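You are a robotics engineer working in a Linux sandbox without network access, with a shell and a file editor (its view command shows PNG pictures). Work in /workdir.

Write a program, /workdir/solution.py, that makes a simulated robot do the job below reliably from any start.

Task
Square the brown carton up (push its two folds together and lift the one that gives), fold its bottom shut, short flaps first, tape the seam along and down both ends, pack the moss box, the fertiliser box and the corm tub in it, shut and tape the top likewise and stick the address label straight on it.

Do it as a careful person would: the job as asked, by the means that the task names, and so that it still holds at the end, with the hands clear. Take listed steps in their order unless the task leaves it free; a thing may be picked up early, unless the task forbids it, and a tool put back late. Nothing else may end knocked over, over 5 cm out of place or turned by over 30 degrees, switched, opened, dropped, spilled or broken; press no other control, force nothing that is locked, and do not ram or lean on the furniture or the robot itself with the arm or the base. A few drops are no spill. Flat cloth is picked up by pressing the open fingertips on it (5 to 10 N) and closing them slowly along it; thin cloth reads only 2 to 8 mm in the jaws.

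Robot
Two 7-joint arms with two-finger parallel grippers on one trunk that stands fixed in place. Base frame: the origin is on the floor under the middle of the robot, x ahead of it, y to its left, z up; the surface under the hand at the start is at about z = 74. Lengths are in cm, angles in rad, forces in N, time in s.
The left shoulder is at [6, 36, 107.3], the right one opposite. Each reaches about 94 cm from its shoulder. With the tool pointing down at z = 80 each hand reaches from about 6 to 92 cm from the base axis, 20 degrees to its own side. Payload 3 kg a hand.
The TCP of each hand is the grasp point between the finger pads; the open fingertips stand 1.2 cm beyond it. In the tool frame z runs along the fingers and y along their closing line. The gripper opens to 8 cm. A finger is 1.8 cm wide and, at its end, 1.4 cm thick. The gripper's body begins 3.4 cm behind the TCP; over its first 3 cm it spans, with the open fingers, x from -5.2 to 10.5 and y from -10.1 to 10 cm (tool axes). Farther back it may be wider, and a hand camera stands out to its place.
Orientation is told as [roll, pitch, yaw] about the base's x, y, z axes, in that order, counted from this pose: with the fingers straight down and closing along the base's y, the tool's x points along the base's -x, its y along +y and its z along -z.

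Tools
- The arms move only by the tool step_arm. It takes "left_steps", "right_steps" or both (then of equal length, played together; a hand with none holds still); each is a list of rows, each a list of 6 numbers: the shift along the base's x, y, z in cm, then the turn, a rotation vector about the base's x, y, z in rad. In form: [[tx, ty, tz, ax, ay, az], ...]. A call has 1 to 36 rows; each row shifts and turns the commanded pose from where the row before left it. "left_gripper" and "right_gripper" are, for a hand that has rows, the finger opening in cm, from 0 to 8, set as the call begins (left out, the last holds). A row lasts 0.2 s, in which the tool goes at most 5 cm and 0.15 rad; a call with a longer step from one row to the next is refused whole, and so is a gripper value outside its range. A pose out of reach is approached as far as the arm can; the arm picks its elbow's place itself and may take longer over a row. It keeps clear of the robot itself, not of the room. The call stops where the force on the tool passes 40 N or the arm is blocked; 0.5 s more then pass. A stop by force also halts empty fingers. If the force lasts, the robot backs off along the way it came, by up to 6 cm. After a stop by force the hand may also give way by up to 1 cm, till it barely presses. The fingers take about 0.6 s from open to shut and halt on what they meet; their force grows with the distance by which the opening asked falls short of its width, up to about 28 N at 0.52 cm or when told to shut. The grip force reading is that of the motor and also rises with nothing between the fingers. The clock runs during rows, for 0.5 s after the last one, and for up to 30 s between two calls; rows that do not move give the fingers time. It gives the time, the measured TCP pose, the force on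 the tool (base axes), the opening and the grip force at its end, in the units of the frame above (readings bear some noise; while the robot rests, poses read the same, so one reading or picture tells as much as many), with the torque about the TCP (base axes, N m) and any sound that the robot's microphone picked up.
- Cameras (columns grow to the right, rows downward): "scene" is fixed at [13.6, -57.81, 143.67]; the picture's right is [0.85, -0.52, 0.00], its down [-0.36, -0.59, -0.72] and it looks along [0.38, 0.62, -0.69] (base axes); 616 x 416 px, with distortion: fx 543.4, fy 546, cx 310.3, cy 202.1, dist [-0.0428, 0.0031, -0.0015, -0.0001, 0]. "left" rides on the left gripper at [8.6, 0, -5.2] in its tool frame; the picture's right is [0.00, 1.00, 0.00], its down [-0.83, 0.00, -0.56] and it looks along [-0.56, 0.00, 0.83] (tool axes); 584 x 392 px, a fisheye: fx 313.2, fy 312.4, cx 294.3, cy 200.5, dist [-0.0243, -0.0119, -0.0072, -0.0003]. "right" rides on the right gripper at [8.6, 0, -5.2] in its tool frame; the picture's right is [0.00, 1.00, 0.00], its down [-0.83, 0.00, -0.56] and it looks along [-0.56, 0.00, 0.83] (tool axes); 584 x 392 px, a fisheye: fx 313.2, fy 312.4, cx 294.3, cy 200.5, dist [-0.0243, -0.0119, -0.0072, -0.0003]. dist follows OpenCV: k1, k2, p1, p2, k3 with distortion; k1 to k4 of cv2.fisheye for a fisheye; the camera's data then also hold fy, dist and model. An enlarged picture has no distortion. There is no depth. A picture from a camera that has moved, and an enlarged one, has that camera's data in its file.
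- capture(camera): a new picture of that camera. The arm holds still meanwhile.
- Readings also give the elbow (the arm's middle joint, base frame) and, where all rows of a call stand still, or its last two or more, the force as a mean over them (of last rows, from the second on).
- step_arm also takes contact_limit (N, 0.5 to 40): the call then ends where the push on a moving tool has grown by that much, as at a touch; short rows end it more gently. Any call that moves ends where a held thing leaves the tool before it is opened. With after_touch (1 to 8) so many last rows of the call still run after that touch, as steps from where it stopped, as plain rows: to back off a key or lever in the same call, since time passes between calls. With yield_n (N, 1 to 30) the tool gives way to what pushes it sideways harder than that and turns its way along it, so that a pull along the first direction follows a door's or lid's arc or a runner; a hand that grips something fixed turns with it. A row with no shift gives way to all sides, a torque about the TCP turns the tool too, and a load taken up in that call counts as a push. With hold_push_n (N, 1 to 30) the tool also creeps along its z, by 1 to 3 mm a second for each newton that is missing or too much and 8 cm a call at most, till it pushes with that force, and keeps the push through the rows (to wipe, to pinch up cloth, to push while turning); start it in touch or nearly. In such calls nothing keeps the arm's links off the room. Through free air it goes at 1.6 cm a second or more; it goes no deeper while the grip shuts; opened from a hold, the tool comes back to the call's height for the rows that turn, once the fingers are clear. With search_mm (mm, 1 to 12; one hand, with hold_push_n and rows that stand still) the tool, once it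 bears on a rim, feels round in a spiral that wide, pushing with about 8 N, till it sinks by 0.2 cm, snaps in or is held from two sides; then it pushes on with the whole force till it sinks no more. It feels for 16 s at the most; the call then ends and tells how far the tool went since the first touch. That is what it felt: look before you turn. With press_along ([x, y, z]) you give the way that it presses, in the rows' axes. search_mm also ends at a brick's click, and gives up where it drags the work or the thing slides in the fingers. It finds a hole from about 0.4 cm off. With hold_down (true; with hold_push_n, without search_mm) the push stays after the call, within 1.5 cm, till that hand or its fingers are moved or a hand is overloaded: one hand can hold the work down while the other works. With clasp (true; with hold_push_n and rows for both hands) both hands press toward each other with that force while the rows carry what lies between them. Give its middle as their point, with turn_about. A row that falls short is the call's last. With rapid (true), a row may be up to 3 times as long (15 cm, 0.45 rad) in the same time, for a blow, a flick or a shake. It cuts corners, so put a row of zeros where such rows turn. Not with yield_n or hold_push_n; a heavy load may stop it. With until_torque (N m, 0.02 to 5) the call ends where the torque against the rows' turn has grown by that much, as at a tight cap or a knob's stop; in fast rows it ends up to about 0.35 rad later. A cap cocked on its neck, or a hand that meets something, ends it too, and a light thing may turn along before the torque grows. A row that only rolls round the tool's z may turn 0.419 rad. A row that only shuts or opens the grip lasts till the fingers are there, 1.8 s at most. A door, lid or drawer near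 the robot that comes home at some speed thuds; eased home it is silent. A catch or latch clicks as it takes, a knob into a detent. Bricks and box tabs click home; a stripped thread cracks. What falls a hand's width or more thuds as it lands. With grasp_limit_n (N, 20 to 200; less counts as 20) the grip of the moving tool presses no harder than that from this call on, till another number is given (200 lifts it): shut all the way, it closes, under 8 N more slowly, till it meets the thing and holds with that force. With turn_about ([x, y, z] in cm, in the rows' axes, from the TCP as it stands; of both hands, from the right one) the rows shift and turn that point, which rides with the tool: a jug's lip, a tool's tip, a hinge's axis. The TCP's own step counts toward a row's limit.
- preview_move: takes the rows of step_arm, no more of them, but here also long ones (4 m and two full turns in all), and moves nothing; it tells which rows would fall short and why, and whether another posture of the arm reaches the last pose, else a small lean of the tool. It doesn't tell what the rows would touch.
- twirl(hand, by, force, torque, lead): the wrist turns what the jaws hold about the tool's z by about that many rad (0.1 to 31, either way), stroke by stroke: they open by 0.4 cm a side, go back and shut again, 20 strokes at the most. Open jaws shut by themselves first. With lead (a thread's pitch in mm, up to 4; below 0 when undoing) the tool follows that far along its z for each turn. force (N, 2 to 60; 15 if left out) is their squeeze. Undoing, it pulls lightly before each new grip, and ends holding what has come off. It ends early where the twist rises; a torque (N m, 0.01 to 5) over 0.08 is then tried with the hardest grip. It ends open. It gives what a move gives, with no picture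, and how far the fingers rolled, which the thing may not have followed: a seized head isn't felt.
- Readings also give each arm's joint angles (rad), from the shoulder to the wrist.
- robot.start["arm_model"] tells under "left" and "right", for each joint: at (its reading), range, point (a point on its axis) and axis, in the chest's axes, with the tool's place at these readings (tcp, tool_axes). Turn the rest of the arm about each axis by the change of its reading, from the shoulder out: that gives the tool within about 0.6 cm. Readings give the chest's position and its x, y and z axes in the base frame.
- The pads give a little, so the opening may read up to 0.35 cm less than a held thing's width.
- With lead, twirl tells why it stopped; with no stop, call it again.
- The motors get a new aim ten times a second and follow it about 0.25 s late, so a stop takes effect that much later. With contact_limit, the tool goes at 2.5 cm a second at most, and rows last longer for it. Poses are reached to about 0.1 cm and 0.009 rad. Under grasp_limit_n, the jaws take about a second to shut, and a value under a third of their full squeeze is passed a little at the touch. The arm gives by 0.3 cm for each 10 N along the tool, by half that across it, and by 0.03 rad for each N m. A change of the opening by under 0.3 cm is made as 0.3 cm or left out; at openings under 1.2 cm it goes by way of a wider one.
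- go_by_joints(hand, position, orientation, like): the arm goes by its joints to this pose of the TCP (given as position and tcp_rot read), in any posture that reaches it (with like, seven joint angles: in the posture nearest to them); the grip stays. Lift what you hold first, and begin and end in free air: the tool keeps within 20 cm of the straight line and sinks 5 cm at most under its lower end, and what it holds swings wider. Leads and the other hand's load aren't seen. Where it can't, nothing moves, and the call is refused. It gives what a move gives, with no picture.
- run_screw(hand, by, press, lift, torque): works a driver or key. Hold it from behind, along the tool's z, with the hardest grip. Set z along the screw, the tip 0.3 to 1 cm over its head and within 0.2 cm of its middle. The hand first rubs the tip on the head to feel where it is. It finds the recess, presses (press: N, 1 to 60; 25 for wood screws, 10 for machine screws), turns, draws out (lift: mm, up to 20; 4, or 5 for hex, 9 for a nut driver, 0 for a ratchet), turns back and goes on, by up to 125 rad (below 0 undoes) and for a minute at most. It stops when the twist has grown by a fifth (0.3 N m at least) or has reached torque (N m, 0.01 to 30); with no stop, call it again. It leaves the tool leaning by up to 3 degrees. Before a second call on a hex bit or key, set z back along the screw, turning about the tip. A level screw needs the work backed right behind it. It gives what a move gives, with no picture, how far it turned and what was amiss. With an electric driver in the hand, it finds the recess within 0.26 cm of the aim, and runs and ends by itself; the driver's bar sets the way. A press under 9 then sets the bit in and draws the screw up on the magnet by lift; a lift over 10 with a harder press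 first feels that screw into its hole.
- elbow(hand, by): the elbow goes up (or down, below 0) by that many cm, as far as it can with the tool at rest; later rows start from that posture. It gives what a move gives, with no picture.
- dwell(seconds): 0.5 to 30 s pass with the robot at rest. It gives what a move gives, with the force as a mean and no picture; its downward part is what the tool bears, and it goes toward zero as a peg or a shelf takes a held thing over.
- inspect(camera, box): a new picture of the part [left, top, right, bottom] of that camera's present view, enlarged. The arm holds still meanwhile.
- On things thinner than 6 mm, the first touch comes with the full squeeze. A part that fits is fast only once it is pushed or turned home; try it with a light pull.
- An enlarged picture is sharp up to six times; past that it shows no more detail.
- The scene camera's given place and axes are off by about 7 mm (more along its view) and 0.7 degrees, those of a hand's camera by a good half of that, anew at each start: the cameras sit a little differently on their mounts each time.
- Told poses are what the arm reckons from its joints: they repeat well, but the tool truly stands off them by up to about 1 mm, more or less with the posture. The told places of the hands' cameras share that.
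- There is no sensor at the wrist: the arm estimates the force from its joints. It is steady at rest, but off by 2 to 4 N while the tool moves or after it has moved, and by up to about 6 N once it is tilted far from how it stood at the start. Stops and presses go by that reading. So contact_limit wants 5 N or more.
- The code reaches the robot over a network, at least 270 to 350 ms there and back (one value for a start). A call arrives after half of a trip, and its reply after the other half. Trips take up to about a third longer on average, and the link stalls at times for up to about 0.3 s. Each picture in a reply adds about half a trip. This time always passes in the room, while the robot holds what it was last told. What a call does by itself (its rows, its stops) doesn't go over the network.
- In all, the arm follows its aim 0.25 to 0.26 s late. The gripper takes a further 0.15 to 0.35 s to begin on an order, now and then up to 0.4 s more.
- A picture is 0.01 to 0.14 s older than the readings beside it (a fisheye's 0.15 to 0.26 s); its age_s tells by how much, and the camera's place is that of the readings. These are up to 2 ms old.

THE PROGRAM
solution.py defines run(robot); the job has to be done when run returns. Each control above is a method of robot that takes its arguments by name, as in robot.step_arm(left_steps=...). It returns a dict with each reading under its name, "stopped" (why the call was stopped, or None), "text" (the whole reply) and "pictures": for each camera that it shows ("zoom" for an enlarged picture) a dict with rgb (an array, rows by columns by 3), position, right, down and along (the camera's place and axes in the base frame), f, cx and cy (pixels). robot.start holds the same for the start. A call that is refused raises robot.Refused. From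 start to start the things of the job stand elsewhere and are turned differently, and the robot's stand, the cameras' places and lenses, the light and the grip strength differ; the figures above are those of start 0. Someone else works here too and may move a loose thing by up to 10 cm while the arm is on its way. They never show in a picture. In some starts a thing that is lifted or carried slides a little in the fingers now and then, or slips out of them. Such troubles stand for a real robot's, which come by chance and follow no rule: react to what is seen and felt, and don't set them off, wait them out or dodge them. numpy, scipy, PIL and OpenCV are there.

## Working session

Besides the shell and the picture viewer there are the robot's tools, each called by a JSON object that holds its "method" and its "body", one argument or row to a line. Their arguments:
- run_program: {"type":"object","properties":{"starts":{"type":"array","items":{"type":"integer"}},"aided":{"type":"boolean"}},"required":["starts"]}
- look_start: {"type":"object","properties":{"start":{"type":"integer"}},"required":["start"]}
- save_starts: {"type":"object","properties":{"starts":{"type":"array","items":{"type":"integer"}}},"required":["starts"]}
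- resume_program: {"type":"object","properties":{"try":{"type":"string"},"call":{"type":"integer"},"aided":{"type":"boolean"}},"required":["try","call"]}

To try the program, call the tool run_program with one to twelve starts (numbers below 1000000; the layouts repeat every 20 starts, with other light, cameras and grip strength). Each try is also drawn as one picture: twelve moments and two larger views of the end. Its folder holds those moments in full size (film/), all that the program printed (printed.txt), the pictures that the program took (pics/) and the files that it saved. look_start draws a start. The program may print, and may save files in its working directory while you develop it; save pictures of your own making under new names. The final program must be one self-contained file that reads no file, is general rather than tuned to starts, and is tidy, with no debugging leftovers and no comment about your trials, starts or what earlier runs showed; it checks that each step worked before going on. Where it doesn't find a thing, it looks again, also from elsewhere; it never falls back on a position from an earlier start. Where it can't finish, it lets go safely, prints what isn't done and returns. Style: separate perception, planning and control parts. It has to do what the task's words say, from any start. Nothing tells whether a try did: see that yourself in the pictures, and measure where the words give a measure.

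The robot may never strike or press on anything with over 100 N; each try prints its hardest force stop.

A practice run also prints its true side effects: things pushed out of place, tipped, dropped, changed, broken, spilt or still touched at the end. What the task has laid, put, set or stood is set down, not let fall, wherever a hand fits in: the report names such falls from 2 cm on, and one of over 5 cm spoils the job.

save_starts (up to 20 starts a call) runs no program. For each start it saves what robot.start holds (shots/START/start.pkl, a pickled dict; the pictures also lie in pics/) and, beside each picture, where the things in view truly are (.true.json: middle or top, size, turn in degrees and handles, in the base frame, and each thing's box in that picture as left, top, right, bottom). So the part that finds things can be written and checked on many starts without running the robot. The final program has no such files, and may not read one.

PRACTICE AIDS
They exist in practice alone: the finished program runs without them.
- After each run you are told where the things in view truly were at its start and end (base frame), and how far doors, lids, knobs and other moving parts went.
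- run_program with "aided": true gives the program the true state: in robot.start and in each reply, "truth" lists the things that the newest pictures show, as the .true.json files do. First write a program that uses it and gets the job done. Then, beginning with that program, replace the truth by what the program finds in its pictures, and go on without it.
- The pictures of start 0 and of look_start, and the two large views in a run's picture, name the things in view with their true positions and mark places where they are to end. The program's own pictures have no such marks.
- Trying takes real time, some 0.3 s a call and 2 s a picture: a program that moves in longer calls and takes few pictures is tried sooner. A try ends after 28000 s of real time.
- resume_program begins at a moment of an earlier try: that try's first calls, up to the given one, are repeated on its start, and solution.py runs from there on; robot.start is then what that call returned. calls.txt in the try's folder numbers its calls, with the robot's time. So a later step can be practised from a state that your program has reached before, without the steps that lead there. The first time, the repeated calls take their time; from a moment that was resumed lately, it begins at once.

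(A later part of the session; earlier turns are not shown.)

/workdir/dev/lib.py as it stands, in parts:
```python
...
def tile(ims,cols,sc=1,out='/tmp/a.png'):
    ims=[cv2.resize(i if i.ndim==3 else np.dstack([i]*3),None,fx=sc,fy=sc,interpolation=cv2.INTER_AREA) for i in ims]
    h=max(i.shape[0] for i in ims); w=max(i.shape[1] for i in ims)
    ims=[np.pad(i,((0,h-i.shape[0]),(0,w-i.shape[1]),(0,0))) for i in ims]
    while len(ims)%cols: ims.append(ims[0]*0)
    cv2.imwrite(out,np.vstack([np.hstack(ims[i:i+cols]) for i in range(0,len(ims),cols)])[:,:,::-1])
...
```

View /workdir/runs/076_start1/film.png

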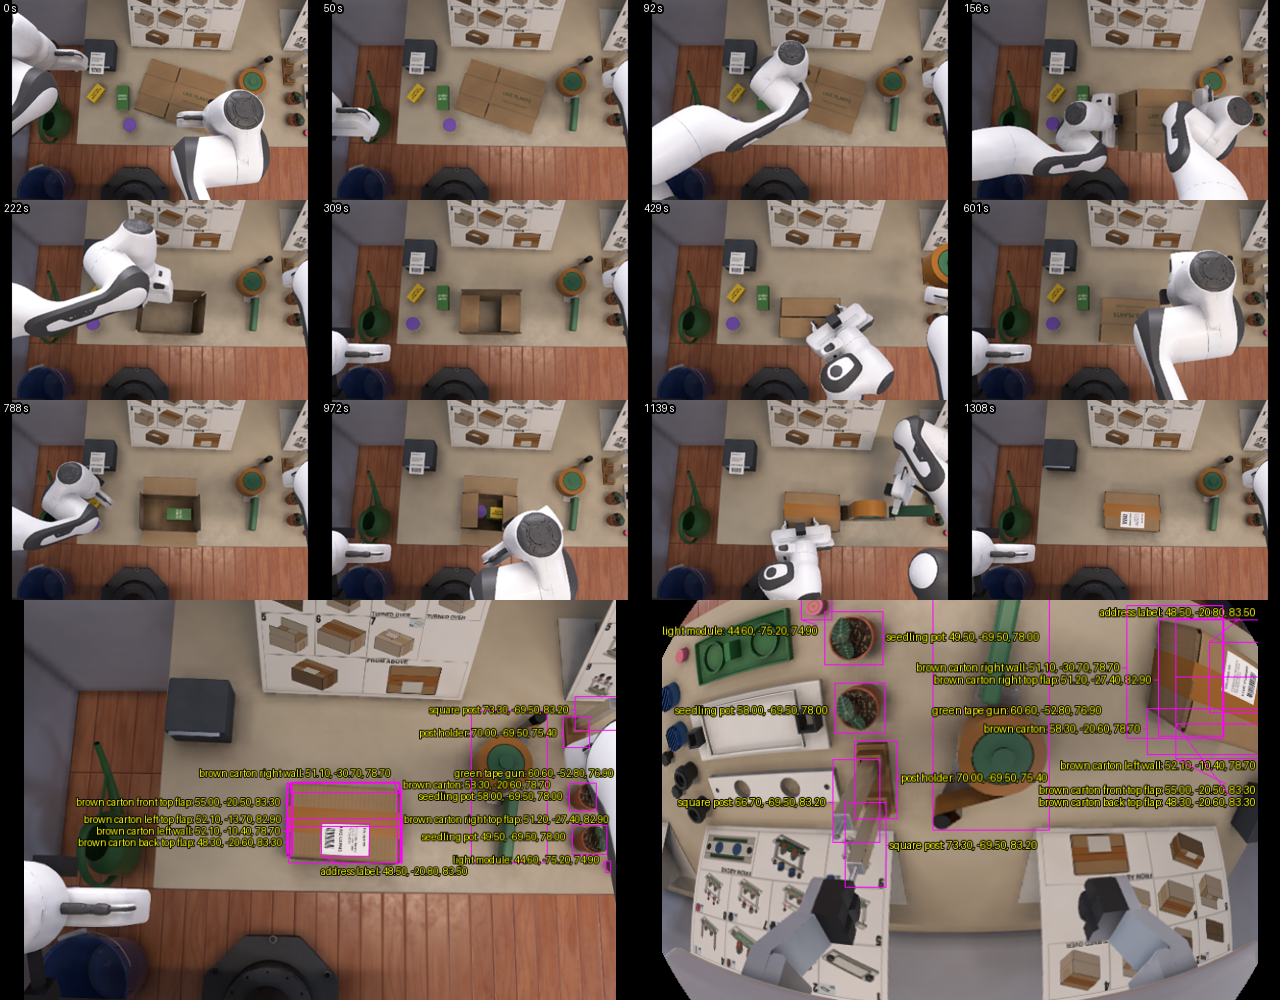

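```bash
cd /workdir && sed -n 1,141p dev/tail.py | cut -c1-260; PEEK="hold_shut start_tape anchor_tape end_tape finish_tape" ./build 6 075_start5 6
```

```text
# ---------------- DEV TAIL ----------------
import os, pickle, sys, traceback, base64, time as _time
_L=open('log.txt','w')
def log(*a):
    _L.write(' '.join(map(str,a))+'\n'); _L.flush()
print=lambda *a: log('PRINT',*a)
def _f(v,n=1): return '('+' '.join('%.*f'%(n,x) for x in v)+')'
class _D: n=0; truth={}; shots=[]; fits=[]; last={}; stage=''
class _Proxy:
    def __init__(s,r): s._r=r; s.start=r.start; s.Refused=r.Refused
    def __getattr__(s,name):
        fn=getattr(s._r,name)
        def call(**k):
            try: rep=fn(**k)
            except s._r.Refused as e:
                log('  REFUSED',name,str(e)[:120]); raise
            _D.n+=1
            fr=sys._getframe(1); chain=[]
            while fr:
                if type(fr.f_locals.get('self')).__name__=='Job' or fr.f_code.co_name=='roll': chain.append('%s:%d'%(fr.f_code.co_name,fr.f_lineno-JOB_LINE))
                fr=fr.f_back
            heard=[l[6:].strip() for l in rep.get('text','').splitlines() if l.startswith('heard:')]
            hs=[h for h in HANDS if h+'_steps' in k or k.get('hand')==h or k.get('camera')==h]
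            txt="" if name in("capture","preview_move") else ' '.join('%s%s F%s o%.2f'%(h[0].upper(),_f(rep[h+'_position']),_f(rep[h+'_ft_force'],0),rep[h+'_opening']) for h in (hs or HANDS))
            if name=='go_by_joints': txt+=' q'+_f(rep[hs[0]+'_joint angles'])
            n0=_D.n
            if name in('step_arm','dwell') and chain and any(c.split(':')[0] in PEEK for c in chain[:1+(chain[0][:4]=='roll')]):
                T={}
                for cam in('left','right','scene'):
                    r2=s._r.capture(camera=cam); _D.n+=1; T.update({x['name']:x for x in r2.get('truth') or []})
                    cv2.imwrite('p%d%s.png'%(n0,cam[0]),r2['pictures'][cam]['rgb'][:,:,::-1])
                try: t=true_of(T,Carton(0,0,0)); txt+=' |%s y%.0f %s'%(_f(t[0][:2]),t[1],t[2])
                except Exception: pass
                for nm in PEEK_THINGS:
                    if nm in T: txt+=' |%s%s y%.0f t%s'%(nm[:4],_f(T[nm]['centre']),T[nm]['yaw'],T[nm]['tilt'])
            if 'M' in PEEK and name!='capture': txt+=' M'+_f(rep[(hs or HANDS)[-1]+'_moment'],2)
            log('  #%d %s %s %s'%(n0,name[:4],'' if not chain else chain[0] if chain[0][:4]!='roll' or len(chain)<2 else chain[1],txt),*(['STOP',rep['stopped'][:70]] if rep.get('stopped') else []),*heard)
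            if name=='capture':
                _D.truth=rep.get('truth') or []
                for x in _D.truth:
                    if x['name'] in GOODS or x['name'] in('green tape gun','label feeder','brown carton'):
                        c=vec(*x['centre']); o=_D.last.get(x['name'])
                        if o is not None and np.linalg.norm(c-o)>0.5 and x['name']!='brown carton': log('  MOVED',x['name'],_f(o),'->',_f(c))
                        _D.last[x['name']]=c
            return rep
        return call
_shoot=Hands.shoot
def shoot(s,hand):
    sh=_shoot(s,hand); sh.n=_D.n; sh.truth=_D.truth
    _D.shots.append(dict(n=sh.n,hand=hand,picture=sh.picture,tool=sh.tool,opening=sh.opening,partner=sh.partner,truth=sh.truth,stage=_D.stage)); return sh
Hands.shoot=shoot
def true_of(T,thing):
    g=lambda n:T.get('brown carton '+n); C=lambda x:vec(*x['centre'])
    if isinstance(thing,(Carton,FlatCarton)):
        e=None
        for n,s in (('front top flap',1),('front bottom flap',-1),('back top flap',-1),('back bottom flap',1)):
            if g(n): e=s*unit(g(n)['axis']); break
        if e is None: return None
        yaw=math.degrees(math.atan2(e[1],e[0])); t=None
        for n in ('left wall','right wall','back wall'):
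            if g(n): t=-unit(g(n)['axis'])
        if isinstance(thing,FlatCarton): m=C(T['brown carton'])+6.5*e
        elif g('left wall') and g('right wall'): m=(C(g('left wall'))+C(g('right wall')))/2
        elif 'brown carton' in T and g('back wall'): m=(C(T['brown carton'])+C(g('back wall')))/2
        else: return None
        fl=' '.join(b[0].upper()+','.join('%d'%round(g(a+' '+b+' flap')['now']) if g(a+' '+b+' flap') else '?' for a in('left','right','front','back')) for b in('top','bottom'))
        return m,yaw,'z%.1f w%s %s'%(m[2],g('left wall') and round(g('left wall')['now']),fl),180
    name={Gun:'green tape gun',Feeder:'label feeder',Label:'address label'}.get(type(thing)) or thing.name
    if name not in T: return None
    x=T[name]; yaw=x['yaw']+(90 if x['size'][0]<x['size'][1] or isinstance(thing,Feeder) else 0)
    return C(x),yaw,'z%.1f tilt%s'%(x['centre'][2],x['tilt']),360 if isinstance(thing,Gun) else 90 if isinstance(thing,Feeder) else 180
_fit=fit_outline
def fit_outline(views,colour,guesses,*a,**k):
    r=_fit(views,colour,guesses,*a,**k)
    T={x['name']:x for v in views for x in v.shot.truth}; th=r or guesses[0]
    try: t=true_of(T,th)
    except Exception as e: t=None
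    txt=''
    if t: d=vec(th.x,th.y,0)-t[0]; txt='ERR %.2f %.2f %.1f | %s'%(d@th.along,d@th.side,wrap(th.yaw-t[1],t[3]),t[2])
    log('  FIT',type(th).__name__,getattr(th,'name','')[:4],'None' if r is None else _f(th.values()),'v%d'%len(views),txt)
    _D.fits.append(dict(ns=[v.shot.n for v in views],colour=colour,guesses=[(type(g).__name__,dict(g.__dict__)) for g in guesses],a=a,k=k,stage=_D.stage))
    return r
_share=coloured_share
def coloured_share(views,colour,points):
    r=_share(views,colour,points); log('  SHARE',colour,'%.2f'%r); return r
_unt=untaped_parts
def untaped_parts(c,views):
    prof=[]
    def D(p,q,n): return np.nanmax([-1]+[warmth(v,p,n)-warmth(v,q,n) for v in views])
    for inw in inwards(c):
        top=c.middle+4.8*Z-Carton.LONG*inw; W=lambda d,s:patch(top-d*Z+s*c.side,0.1*Z,0.5*c.side)
        prof.append('%.1f'%(0.25*sum(D(W(d,0),W(d,4.8),-inw)>0.09 for d in np.arange(0.125,8,0.25))))
    W=lambda a,s:patch(c.middle+4.8*Z+a*c.along+s*c.side,0.5*c.along,0.05*c.side)
    mid=['%.1f'%np.mean([s for s in np.arange(-5,5,0.2) if D(W(a,s),W(a,5.8),Z)>0.15] or [9]) for a in(-8,8)]
    r=_unt(c,views); log('  TAPE down',*prof,'off',*mid,r); return r
def _pack(o):
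    if isinstance(o,(Thing,World,Bench,Box,Grip)): return ('@',type(o).__name__,_pack(o.__dict__))
    if isinstance(o,Stage): return ('$','SQUARING' if o is SQUARING else 'BOTTOM' if o is BOTTOM else 'TOP' if o is TOP else 'TURNING')
    if isinstance(o,dict): return {_pack(k):_pack(v) for k,v in o.items()}
    if isinstance(o,list): return [_pack(v) for v in o]
    return o
def _unpack(o):
    if isinstance(o,tuple) and len(o) and isinstance(o[0],str) and o[0]=='@':
        x=object.__new__(globals()[o[1]]); x.__dict__.update(_unpack(o[2])); return x
    if isinstance(o,tuple) and len(o) and isinstance(o[0],str) and o[0]=='$': return globals()[o[1]]
    if isinstance(o,dict): return {_unpack(k):_unpack(v) for k,v in o.items()}
    if isinstance(o,list): return [_unpack(v) for v in o]
    return o
_JOB=[]
_steps=Job.steps
class _Stop(BaseException): pass
def steps(job):
    _JOB.append(job); out=[]; first=0
    if RESUME:
        st=_unpack(pickle.loads(base64.b64decode(RESUME))); first=st['k']; _D.n=st['n']
        job.__dict__.update(st['job']); job.held=job.lost=None; job.eyes.mounts,job.eyes.tables=st['eyes']; job.planner.__init__(st['start']); job.note()
    for k,(name,fn) in enumerate(_steps(job)):
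        def step(k=k,name=name,fn=fn):
            if k>LAST: raise _Stop
            _D.stage=name; log('STEP',k,name,'call',_D.n,'t=%.0f'%job.hands.reading['t'])
            if k and not os.path.exists('state%d.pkl'%k): pickle.dump(_pack(dict(k=k,n=_D.n,start=_JOB[1],eyes=(job.eyes.mounts,job.eyes.tables),job={a:b for a,b in job.__dict__.items() if a not in('hands','planner','eyes','views','states')})),open('state%d.pk
            try: fn()
            except Trouble as e:
                if STRICT: log('TROUBLE',k,e); raise _Stop
                raise
            if k==1: log('  PLACES',[_f(p.values()[:3]) for p in job.places.values()])
        if k>=first: out.append((name,step))
    _JOB.append(st['start'] if RESUME else {k:job.hands.robot.start[k] for k in('arm_model','chest position','chest axes')})
    return [('exp',lambda:exp(job))] if 'exp' in globals() else out
Job.steps=steps
_run=run
def run(robot):
    if RESUME: robot.start.update(pickle.loads(base64.b64decode(RESUME))['start'])
    try: _run(_Proxy(robot)); log('END')
    except _Stop: log('END (limit)')
    except Exception: log('CRASH',traceback.format_exc()[-700:])
    for sh in _D.shots:
        cv2.imwrite('s%d.png'%sh['n'],sh['picture']['rgb'][:,:,::-1]); sh['picture']={k:v for k,v in sh['picture'].items() if k!='rgb'}
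    pickle.dump(dict(shots=_D.shots,fits=_D.fits,eyes=(_JOB[0].eyes.mounts,_JOB[0].eyes.tables)),open('data.pkl','wb'))
smoke ok
call 164
```

{"method": "resume_program", "body": {
  "try": "075_start5",
  "call": 164,
  "aided": true
}}

```text
start 5: the program ran to its end; ended at 579 s after 134 calls; force stops 0; side effects: none; picture: runs/077_start5/film.png
truly, at the start (base frame, cm): brown carton middle [43.9, -5.7, 74.2], turned -106.0 degrees; moss box middle [47.5, 16.4, 76.0], turned -98.0 degrees; brown carton inside top [40.1, -4.6, 80.8], turned -106.0 degrees; fertiliser box middle [36.7, 20.2, 75.5], turned -136.0 degrees; corm tub middle [35.1, 11.2, 76.6], turned -95.0 degrees; address label middle [57.0, 16.6, 81.5], turned -90.0 degrees; label feeder middle [61.0, 16.6, 77.7], turned -90.0 degrees; brown carton back top flap middle [47.8, -20.4, 75.0], turned to 0.0 degrees (shut 90.0, open 0.0); brown carton front top flap middle [51.5, -8.0, 74.2], turned to 0.0 degrees (shut 90.0, open 0.0); brown carton left top flap middle [52.1, -4.5, 74.8], turned to 0.0 degrees (shut 90.0, open 0.0); brown carton back wall middle [40.2, -18.2, 75.0], turned to 178.0 degrees (shut 90.0, open 0.0); brown carton left wall middle [44.9, -2.4, 74.8], turned to 2.0 degrees (shut 90.0, open 0.0); carton leaflet middle [80.1, -15.8, 87.3], turned -94.0 degrees; green tape gun middle [49.9, -36.2, 76.9], turned 3.0 degrees; brown carton back bottom flap middle [32.7, -16.0, 75.0], turned to 0.0 degrees (shut 90.0, open 0.0); brown carton left bottom flap middle [37.7, -0.3, 74.8], turned to 0.0 degrees (shut 90.0, open 0.0)
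truly, at the end (base frame, cm): brown carton middle [42.1, -8.1, 85.1], turned -90.0 degrees; moss box middle [47.5, 16.4, 76.0], turned -98.0 degrees; brown carton inside top [48.8, -8.1, 89.1], turned -90.0 degrees; fertiliser box middle [36.7, 20.2, 75.5], turned -136.0 degrees; corm tub middle [62.9, 1.9, 76.6], turned -95.0 degrees; address label middle [57.0, 16.6, 81.5], turned -90.0 degrees; square post middle [56.7, -59.5, 83.2], turned -90.0 degrees; square post middle [63.3, -59.5, 83.2], turned -90.0 degrees; seedling pot middle [48.0, -59.5, 78.0], turned -170.0 degrees; post holder middle [60.0, -59.5, 75.4], turned -90.0 degrees; seedling pot middle [39.5, -59.5, 78.0], turned 170.0 degrees; brown carton left bottom flap middle [48.7, -1.5, 89.3], turned to 90.0 degrees (shut 90.0, open 0.0); brown carton left wall middle [48.9, 1.8, 85.1], turned to 87.2 degrees (shut 90.0, open 0.0); green tape gun middle [49.8, -36.1, 76.9], turned 3.0 degrees; lamp bar middle [60.5, -79.0, 74.7], turned -90.0 degrees; lamp leaflet middle [78.9, -79.0, 87.3], turned -90.0 degrees
truly, parts that move: brown carton back top flap turns from 90 (shut) to 0 (open) degrees: 0 at the start, -0.7 to 3.3 on the way, -0.2 at the end; brown carton front top flap turns from 90 (shut) to 0 (open) degrees: 0 at the start, 0 to 14.2 on the way, 5.3 at the end; brown carton left top flap turns from 90 (shut) to 0 (open) degrees: 0 at the start, 0 to 0 on the way, 0 at the end; brown carton back wall turns from 90 (shut) to 0 (open) degrees: 178 at the start, 45.1 to 178 on the way, 92.8 at the end; brown carton left wall turns from 90 (shut) to 0 (open) degrees: 2 at the start, 2 to 134.9 on the way, 87.2 at the end; brown carton back bottom flap turns from 90 (shut) to 0 (open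) degrees: 0 at the start, -1.5 to 90.4 on the way, 90 at the end; brown carton left bottom flap turns from 90 (shut) to 0 (open) degrees: 0 at the start, -4.3 to 133.7 on the way, 90 at the end; brown carton front bottom flap turns from 90 (shut) to 0 (open) degrees: 0 at the start, -0.3 to 90.4 on the way, 90.4 at the end
```

```bash
cd /workdir && grep -E "hold_shut|_tape|FIT Carton|TAPE" runs/077_start5/log.txt | grep -v "go_b\|capt" | sed 's/ o[0-9.]* / /; s/ step / /' | cut -c1-170
```

```text
  #178 hold_shut:410 L(47.5 -14.1 96.3) F(4 2 3) |(48.0 -9.0) y-95 z85.1 w87 T?,0,6,1 B88,88,53,50
  #182 hold_shut:411 L(47.4 -14.1 92.2) F(3 -0 8) |(47.6 -8.8) y-95 z85.1 w87 T?,0,?,-1 B89,89,80,77
  #186 hold_shut:412 L(47.4 -14.2 91.2) F(5 2 22) |(47.6 -8.9) y-95 z85.1 wNone T?,0,9,-1 B90,90,90,90
  #191 start_tape:471 R(49.2 5.2 104.7) F(2 0 -4) |(47.6 -8.9) y-95 z85.1 wNone T?,0,9,-1 B90,90,90,90
  #195 anchor_tape:458 R(49.1 3.5 104.7) F(1 0 -4) |(47.6 -8.9) y-95 z85.1 wNone T?,0,9,-1 B90,90,90,90
  #199 anchor_tape:460 R(49.0 1.9 107.4) F(-1 5 -4) |(47.5 -8.9) y-94 z85.1 wNone T?,0,9,-1 B90,90,90,90 rip, rip
  #203 start_tape:474 R(48.8 -0.1 109.5) F(-1 2 5) |(47.5 -8.9) y-94 z85.1 wNone T?,0,9,-1 B90,90,90,90 rip
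  #207 start_tape:481 R(48.6 -2.6 109.5) F(-1 3 5) |(47.5 -8.9) y-94 z85.1 wNone T?,0,9,-1 B90,90,90,90 rip
  #211 end_tape:495 L(47.4 -14.0 93.3) F(3 2 2) |(47.6 -9.0) y-94 z85.1 w87 T?,0,9,0 B90,90,90,90
  #215 end_tape:496 L(40.1 -4.0 95.3) F(3 2 1) |(47.6 -9.0) y-94 z85.1 w87 T0,?,8,? B90,90,90,90
  #219 end_tape:497 R(47.6 -17.1 109.6) F(-1 2 6) |(47.7 -9.0) y-94 z85.1 w87 T0,?,8,? B90,90,90,90 rip, rip, rip, rip, rip
  #223 end_tape:498 L(43.7 -4.2 93.4) F(4 1 3) |(47.7 -9.0) y-94 z85.1 w87 T0,?,8,? B90,90,90,90
  #227 end_tape:499 L(43.7 -4.2 91.2) F(3 -1 24) |(47.6 -9.0) y-94 z85.1 w87 T0,?,8,? B90,90,90,90
  #231 end_tape:500 R(46.9 -27.2 107.4) F(-1 -2 -4) |(47.4 -8.9) y-94 z85.1 w87 T0,?,10,? B90,90,90,90
  #235 end_tape:500 R(46.3 -35.2 101.0) F(-2 -10 3) |(47.4 -8.8) y-94 z85.1 w87 T0,?,11,? B90,90,90,90
  #239 end_tape:500 R(46.2 -36.3 99.2) F(-2 -8 1) |(47.5 -8.8) y-93 z85.1 w87 T0,?,11,? B90,90,90,90
  #243 finish_tape:486 R(46.3 -36.1 98.4) F(-2 -5 -5) |(47.5 -8.7) y-93 z85.1 w87 T0,?,11,? B90,90,90,90 rip
  #247 finish_tape:488 R(46.3 -35.7 94.5) F(-1 -4 -5) |(47.8 -8.4) y-90 z85.1 w87 T0,?,13,? B90,90,90,90 rip, rip
  #251 end_tape:504 R(46.4 -33.2 98.4) F(-0 0 -6) |(47.8 -8.4) y-90 z85.1 w87 T0,?,13,? B90,90,90,90
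  #255 end_tape:504 R(46.7 -30.6 100.5) F(-0 2 -6) |(47.8 -8.4) y-90 z85.1 w87 T0,?,13,? B90,90,90,90
  #259 end_tape:504 R(46.8 -28.7 101.8) F(-0 2 -5) |(47.8 -8.4) y-90 z85.1 w87 T0,?,13,? B90,90,90,90
  #263 end_tape:504 R(47.0 -27.3 102.4) F(-1 -3 -5) |(47.8 -8.4) y-90 z85.1 w87 T0,?,13,? B90,90,90,90 snap
  #267 end_tape:507 R(46.8 -30.4 113.8) F(-1 1 -5) |(47.8 -8.4) y-90 z85.1 w87 T0,?,13,? B90,90,90,90
  #271 end_tape:508 L(42.0 -4.0 101.3) F(3 2 3) |(48.8 -8.4) y-90 z85.1 w87 T0,?,5,? B90,90,90,90
  FIT Carton  (49.0 -8.3 -89.9 3.9 90.0 90.0 90.0 90.0) v4 ERR -0.06 0.18 0.1 | z85.1 w87 T?,0,5,0 B90,90,90,90
  TAPE down 4.2 6.2 off 0.0 0.0 []
```

```bash
cd /workdir && grep -E "hold_shut|_tape|FIT Carton|TAPE" runs/075_start5/log.txt | grep -v "go_b\|capt" | sed 's/ o[0-9.]* */ /; s/ step / /' | cut -c1-150 | sed -n '4,29p'; echo;  grep -E "hold_shut|_tape|FIT Carton|TAPE" runs/076_start1/log.txt | grep -v "go_b\|capt" | sed 's/ o[0-9.]* */ /; s/ step / /' | cut -c1-150 | sed -n '3,32p'; python3 - <<'E'
exec(open('/workdir/dev/lib.py').read())
ims=[cv2.imread('/workdir/runs/077_start5/p%d%s.png'%(n,c))[:,:,::-1] for n,c in((239,'s'),(247,'s'),(247,'l'),(247,'r'))]
tile(ims,2)
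E
```

```text
  FIT Carton  (48.2 -8.8 -94.3 4.1 90.0 90.0 52.9 51.0) v4 ERR -0.12 0.15 0.3 | z85.1 w87 T?,0,6,1 B88,88,53,50
  #180 hold_shut:393 L(47.4 -14.1 96.3) F(4 4 3) 
  #181 hold_shut:394 L(47.4 -14.2 92.2) F(4 1 8) 
  #182 hold_shut:395 L(47.4 -14.3 91.3) F(2 1 22) 
  #185 start_tape:454 R(49.2 5.2 104.7) F(-0 1 -4) 
  #186 anchor_tape:441 R(49.1 3.5 104.7) F(-0 1 -5) 
  #187 anchor_tape:443 R(49.1 1.9 107.4) F(2 6 -5) rip, rip
  #188 start_tape:457 R(48.9 -0.1 109.6) F(-2 2 6) rip, rip
  #189 start_tape:464 R(48.7 -2.6 109.6) F(-0 2 5) rip
  #190 end_tape:478 L(47.4 -14.1 93.3) F(2 4 1) 
  #191 end_tape:479 L(40.0 -4.0 95.4) F(2 2 1) 
  #192 end_tape:480 R(47.8 -17.2 109.6) F(0 1 3) rip, rip, rip, rip, rip
  #193 end_tape:481 L(43.7 -4.2 93.4) F(2 2 2) 
  #194 end_tape:482 L(43.7 -4.4 91.2) F(2 1 22) 
  #195 end_tape:483 R(46.9 -27.2 107.4) F(-1 -4 -3) 
  #196 end_tape:483 R(46.3 -35.1 101.0) F(-2 -7 3) 
  #197 end_tape:483 R(46.3 -36.2 99.3) F(-2 -6 2) 
  #198 finish_tape:469 R(46.4 -36.3 98.8) F(-2 -11 7) 
  #199 finish_tape:471 R(46.3 -35.5 94.5) F(-2 1 -4) rip
  #200 end_tape:487 R(46.5 -33.2 98.4) F(-0 -0 -5) 
  #201 end_tape:487 R(46.8 -30.6 100.5) F(1 -1 -4) 
  #202 end_tape:487 R(46.9 -28.7 101.7) F(1 -0 -5) 
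  #203 end_tape:487 R(47.0 -27.2 102.4) F(-0 -1 -4) 
  #204 end_tape:487 R(47.1 -26.1 102.9) F(0 -2 -5) 
  #205 end_tape:487 R(47.2 -24.8 103.2) F(-0 -1 -6) 
  #206 end_tape:490 R(46.9 -30.3 113.8) F(-0 -0 -6) snap

  FIT Carton  (51.8 -20.6 -93.0 0.0 90.0 90.0 50.6 51.0) v4 ERR 0.06 0.22 -0.2 | z78.7 w88 T88,88,48,49 B90,?,90,90
  #461 hold_shut:410 L(51.2 -25.9 89.9) F(-0 -2 2) 
  #462 hold_shut:411 L(51.3 -25.9 85.8) F(2 -1 8) 
  #463 hold_shut:412 L(51.2 -26.1 84.9) F(0 -2 20) 
  #465 start_tape:471 R(52.5 -6.7 98.3) F(1 -2 -4) 
  #466 anchor_tape:458 R(52.4 -8.3 98.3) F(1 -2 -6) 
  #467 anchor_tape:460 R(52.3 -10.0 100.9) F(2 3 -7) rip, rip
  #468 start_tape:474 R(52.2 -11.9 103.4) F(1 0 6) rip, rip
  #469 start_tape:481 R(52.1 -14.4 103.4) F(1 -0 7) rip
  #470 end_tape:495 L(51.1 -25.9 87.0) F(1 -2 0) 
  #471 end_tape:496 L(43.5 -15.9 89.0) F(1 -1 2) 
  #472 end_tape:497 R(51.5 -29.3 103.4) F(1 -1 8) rip, rip, rip, rip, rip
  #473 end_tape:498 L(47.2 -16.0 87.0) F(-1 -2 1) 
  #474 end_tape:499 L(47.2 -16.2 84.9) F(0 -1 20) 
  #475 end_tape:500 R(50.9 -39.2 101.0) F(1 -2 -5) 
  #476 end_tape:500 R(50.6 -47.1 94.4) F(2 -4 -6) 
  #477 end_tape:500 R(50.5 -48.2 92.6) F(2 -4 -6) rip
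  #478 finish_tape:486 R(50.5 -48.2 92.0) F(1 -6 -6) 
  #479 finish_tape:488 R(50.6 -47.9 88.1) F(2 -8 -7) rip, rip, snap, rip
  #480 end_tape:504 R(50.6 -45.4 92.0) F(2 -4 -7) rip
  #481 end_tape:504 R(50.8 -42.8 94.1) F(1 -3 -7) 
  #482 end_tape:504 R(50.9 -40.9 95.3) F(1 -1 -6) 
  #483 end_tape:504 R(51.0 -39.5 96.0) F(2 -3 -6) snap
  #484 end_tape:507 R(50.8 -42.6 107.4) F(3 -1 -7) 
  #485 end_tape:508 L(45.6 -15.9 94.9) F(-0 -1 1) 
  FIT Carton  (51.8 -20.6 -92.4 0.0 90.0 90.0 90.0 90.0) v4 ERR 0.01 0.18 0.5 | z78.7 w88 T90,90,90,90 B90,?,90,90
  TAPE down 6.0 8.0 ff 0.1 -0.1 []
  FIT Carton  (51.8 -20.7 -92.4 0.0 90.0 90.0 90.0 90.0) v4 ERR 0.13 0.19 0.5 | z78.7 w88 T90,90,90,90 B90,?,90,90
```

View /tmp/a.png

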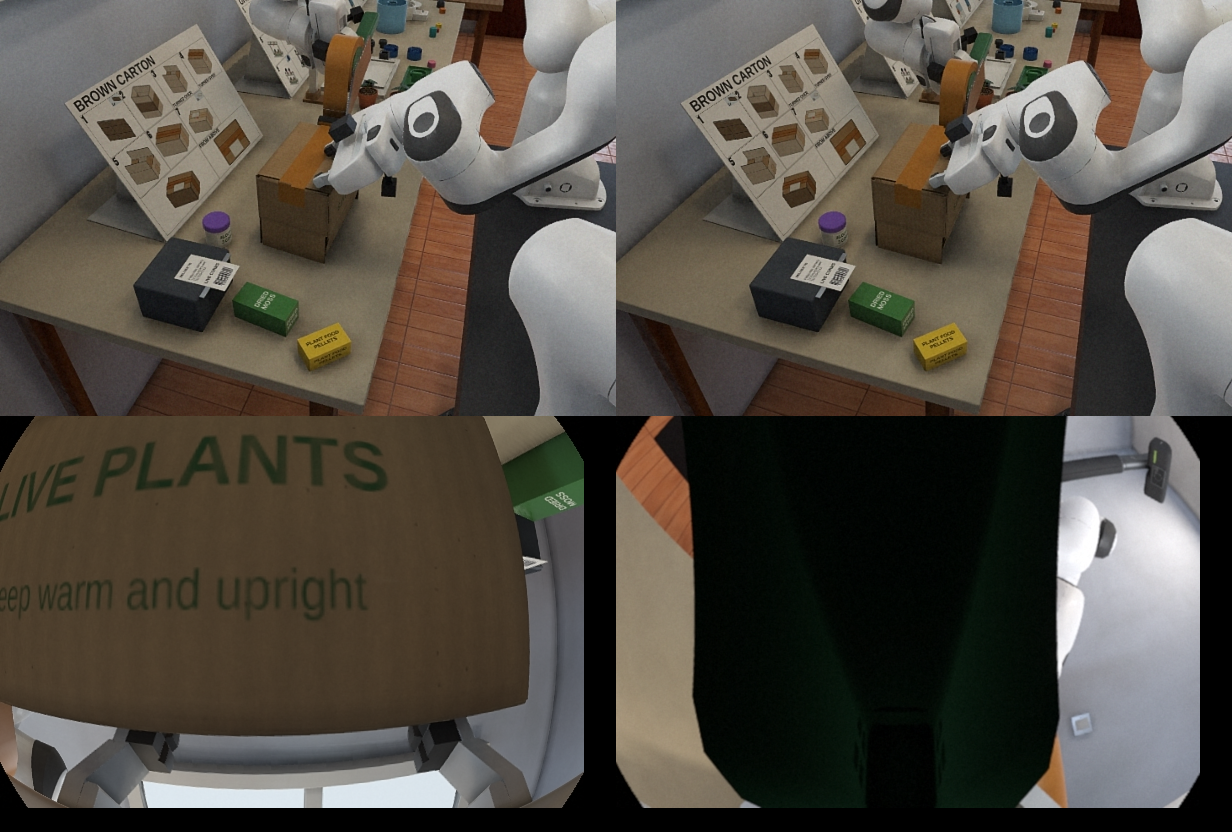

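```bash
cd /workdir && grep -E "hold_shut|_tape|FIT Carton|TAPE|FIT Gun" runs/075_start1/log.txt | grep -v "go_b\|capt" | sed 's/ o[0-9.]* */ /; s/ step / /' | cut -c1-130 | sed -n '/FIT Gun/,/TAPE/p' | sed -n '3,32p'; grep "FIT Gun" runs/075_start5/log.txt runs/077_start5/log.txt | cut -c1-150; python3 - <<'E'
exec(open('/workdir/dev/lib.py').read())
ims=[cv2.resize(cv2.imread('/workdir/runs/077_start5/p%d%s.png'%(n,c))[0:200,240:440,::-1],None,fx=2,fy=2,interpolation=cv2.INTER_CUBIC) for n,c in((219,'s'),(235,'s'),(239,'s'))]
tile(ims,3)
E
```

```text
  FIT Carton  (50.6 -19.6 -91.3 3.2 2.6 0.8 0.0 3.0) v4 ERR 0.06 0.30 0.4 | z85.1 w86 T?,0,0,0 B-1,0,0,0
  FIT Carton  (50.5 -19.7 -89.4 1.5 80.0 80.0 -1.1 3.4) v4 ERR 0.01 0.38 -0.0 | z85.1 w88 T?,0,0,0 B80,80,0,0
  FIT Carton  (49.2 -19.6 -89.6 3.4 90.0 90.0 55.1 52.5) v4 ERR -0.00 0.16 -0.2 | z85.1 w88 T?,0,6,2 B88,88,53,50
  FIT Gun  (60.5 -52.7 -8.6) v1 ERR -0.00 0.05 -0.6 | z76.9 tilt0
  FIT Gun  (60.8 -52.7 -8.2) v1 ERR 0.24 0.12 -0.2 | z76.9 tilt0
  #184 hold_shut:393 L(48.9 -24.8 96.2) F(1 -3 0) 
  #185 hold_shut:394 L(48.9 -24.9 92.3) F(3 -2 9) 
  #186 hold_shut:395 L(48.9 -25.0 91.3) F(1 -2 18) 
  #193 start_tape:454 R(49.0 -5.5 104.8) F(1 -2 -4) 
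  #194 anchor_tape:441 R(49.0 -7.2 104.8) F(1 -2 -6) 
  #195 anchor_tape:443 R(49.1 -8.9 107.5) F(2 3 -8) rip, rip
  #196 start_tape:457 R(49.1 -10.8 109.8) F(0 1 4) rip, rip
  #197 start_tape:464 R(49.0 -13.3 109.7) F(2 -1 5) rip
  #198 end_tape:478 L(48.9 -24.8 93.3) F(1 -2 1) 
  #199 end_tape:479 L(40.7 -15.3 95.4) F(1 -1 1) 
  #200 end_tape:480 R(49.1 -28.0 109.8) F(0 -0 6) rip, rip, rip, rip, rip
  #201 end_tape:481 L(44.4 -15.3 93.3) F(0 -2 2) 
  #202 end_tape:482 L(44.3 -15.4 91.3) F(-1 -2 18) 
  #203 end_tape:483 R(49.1 -38.1 107.5) F(1 -3 -3) 
  #204 end_tape:483 R(49.0 -46.0 100.7) F(2 -5 -6) rip
  #205 end_tape:483 R(49.0 -47.1 99.0) F(0 -4 -6) 
  #206 finish_tape:469 R(49.1 -47.1 98.4) F(1 -6 -6) 
  #207 finish_tape:471 R(49.1 -46.6 94.6) F(2 -8 -5) rip, rip
  #208 end_tape:487 R(49.0 -44.1 98.5) F(3 -4 -6) 
  #209 end_tape:487 R(49.0 -41.6 100.5) F(0 -2 -6) 
  #210 end_tape:487 R(49.1 -39.7 101.8) F(1 -2 -6) 
  #211 end_tape:487 R(49.1 -38.3 102.4) F(0 -2 -6) 
  #212 end_tape:487 R(49.1 -37.1 102.9) F(1 -5 -7) snap
  #213 end_tape:490 R(49.1 -41.4 113.9) F(3 -2 -6) 
  #214 end_tape:491 L(42.7 -15.3 101.3) F(2 -2 0) 
runs/075_start5/log.txt:  FIT Gun  (49.9 -36.2 3.2) v3 ERR 0.02 -0.02 0.2 | z76.9 tilt0
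runs/075_start5/log.txt:  FIT Gun  (50.0 -36.1 3.0) v1 ERR 0.09 0.07 0.0 | z76.9 tilt0
runs/075_start5/log.txt:  FIT Gun  (50.2 -36.3 2.6) v1 ERR 0.27 -0.09 -0.4 | z76.9 tilt0
runs/077_start5/log.txt:  FIT Gun  (50.0 -36.1 3.0) v1 ERR 0.09 0.07 0.0 | z76.9 tilt0
runs/077_start5/log.txt:  FIT Gun  (50.2 -36.2 3.0) v1 ERR 0.30 -0.00 0.0 | z76.9 tilt0
```

```bash
cd /workdir && ./build
```

```text
smoke ok
```

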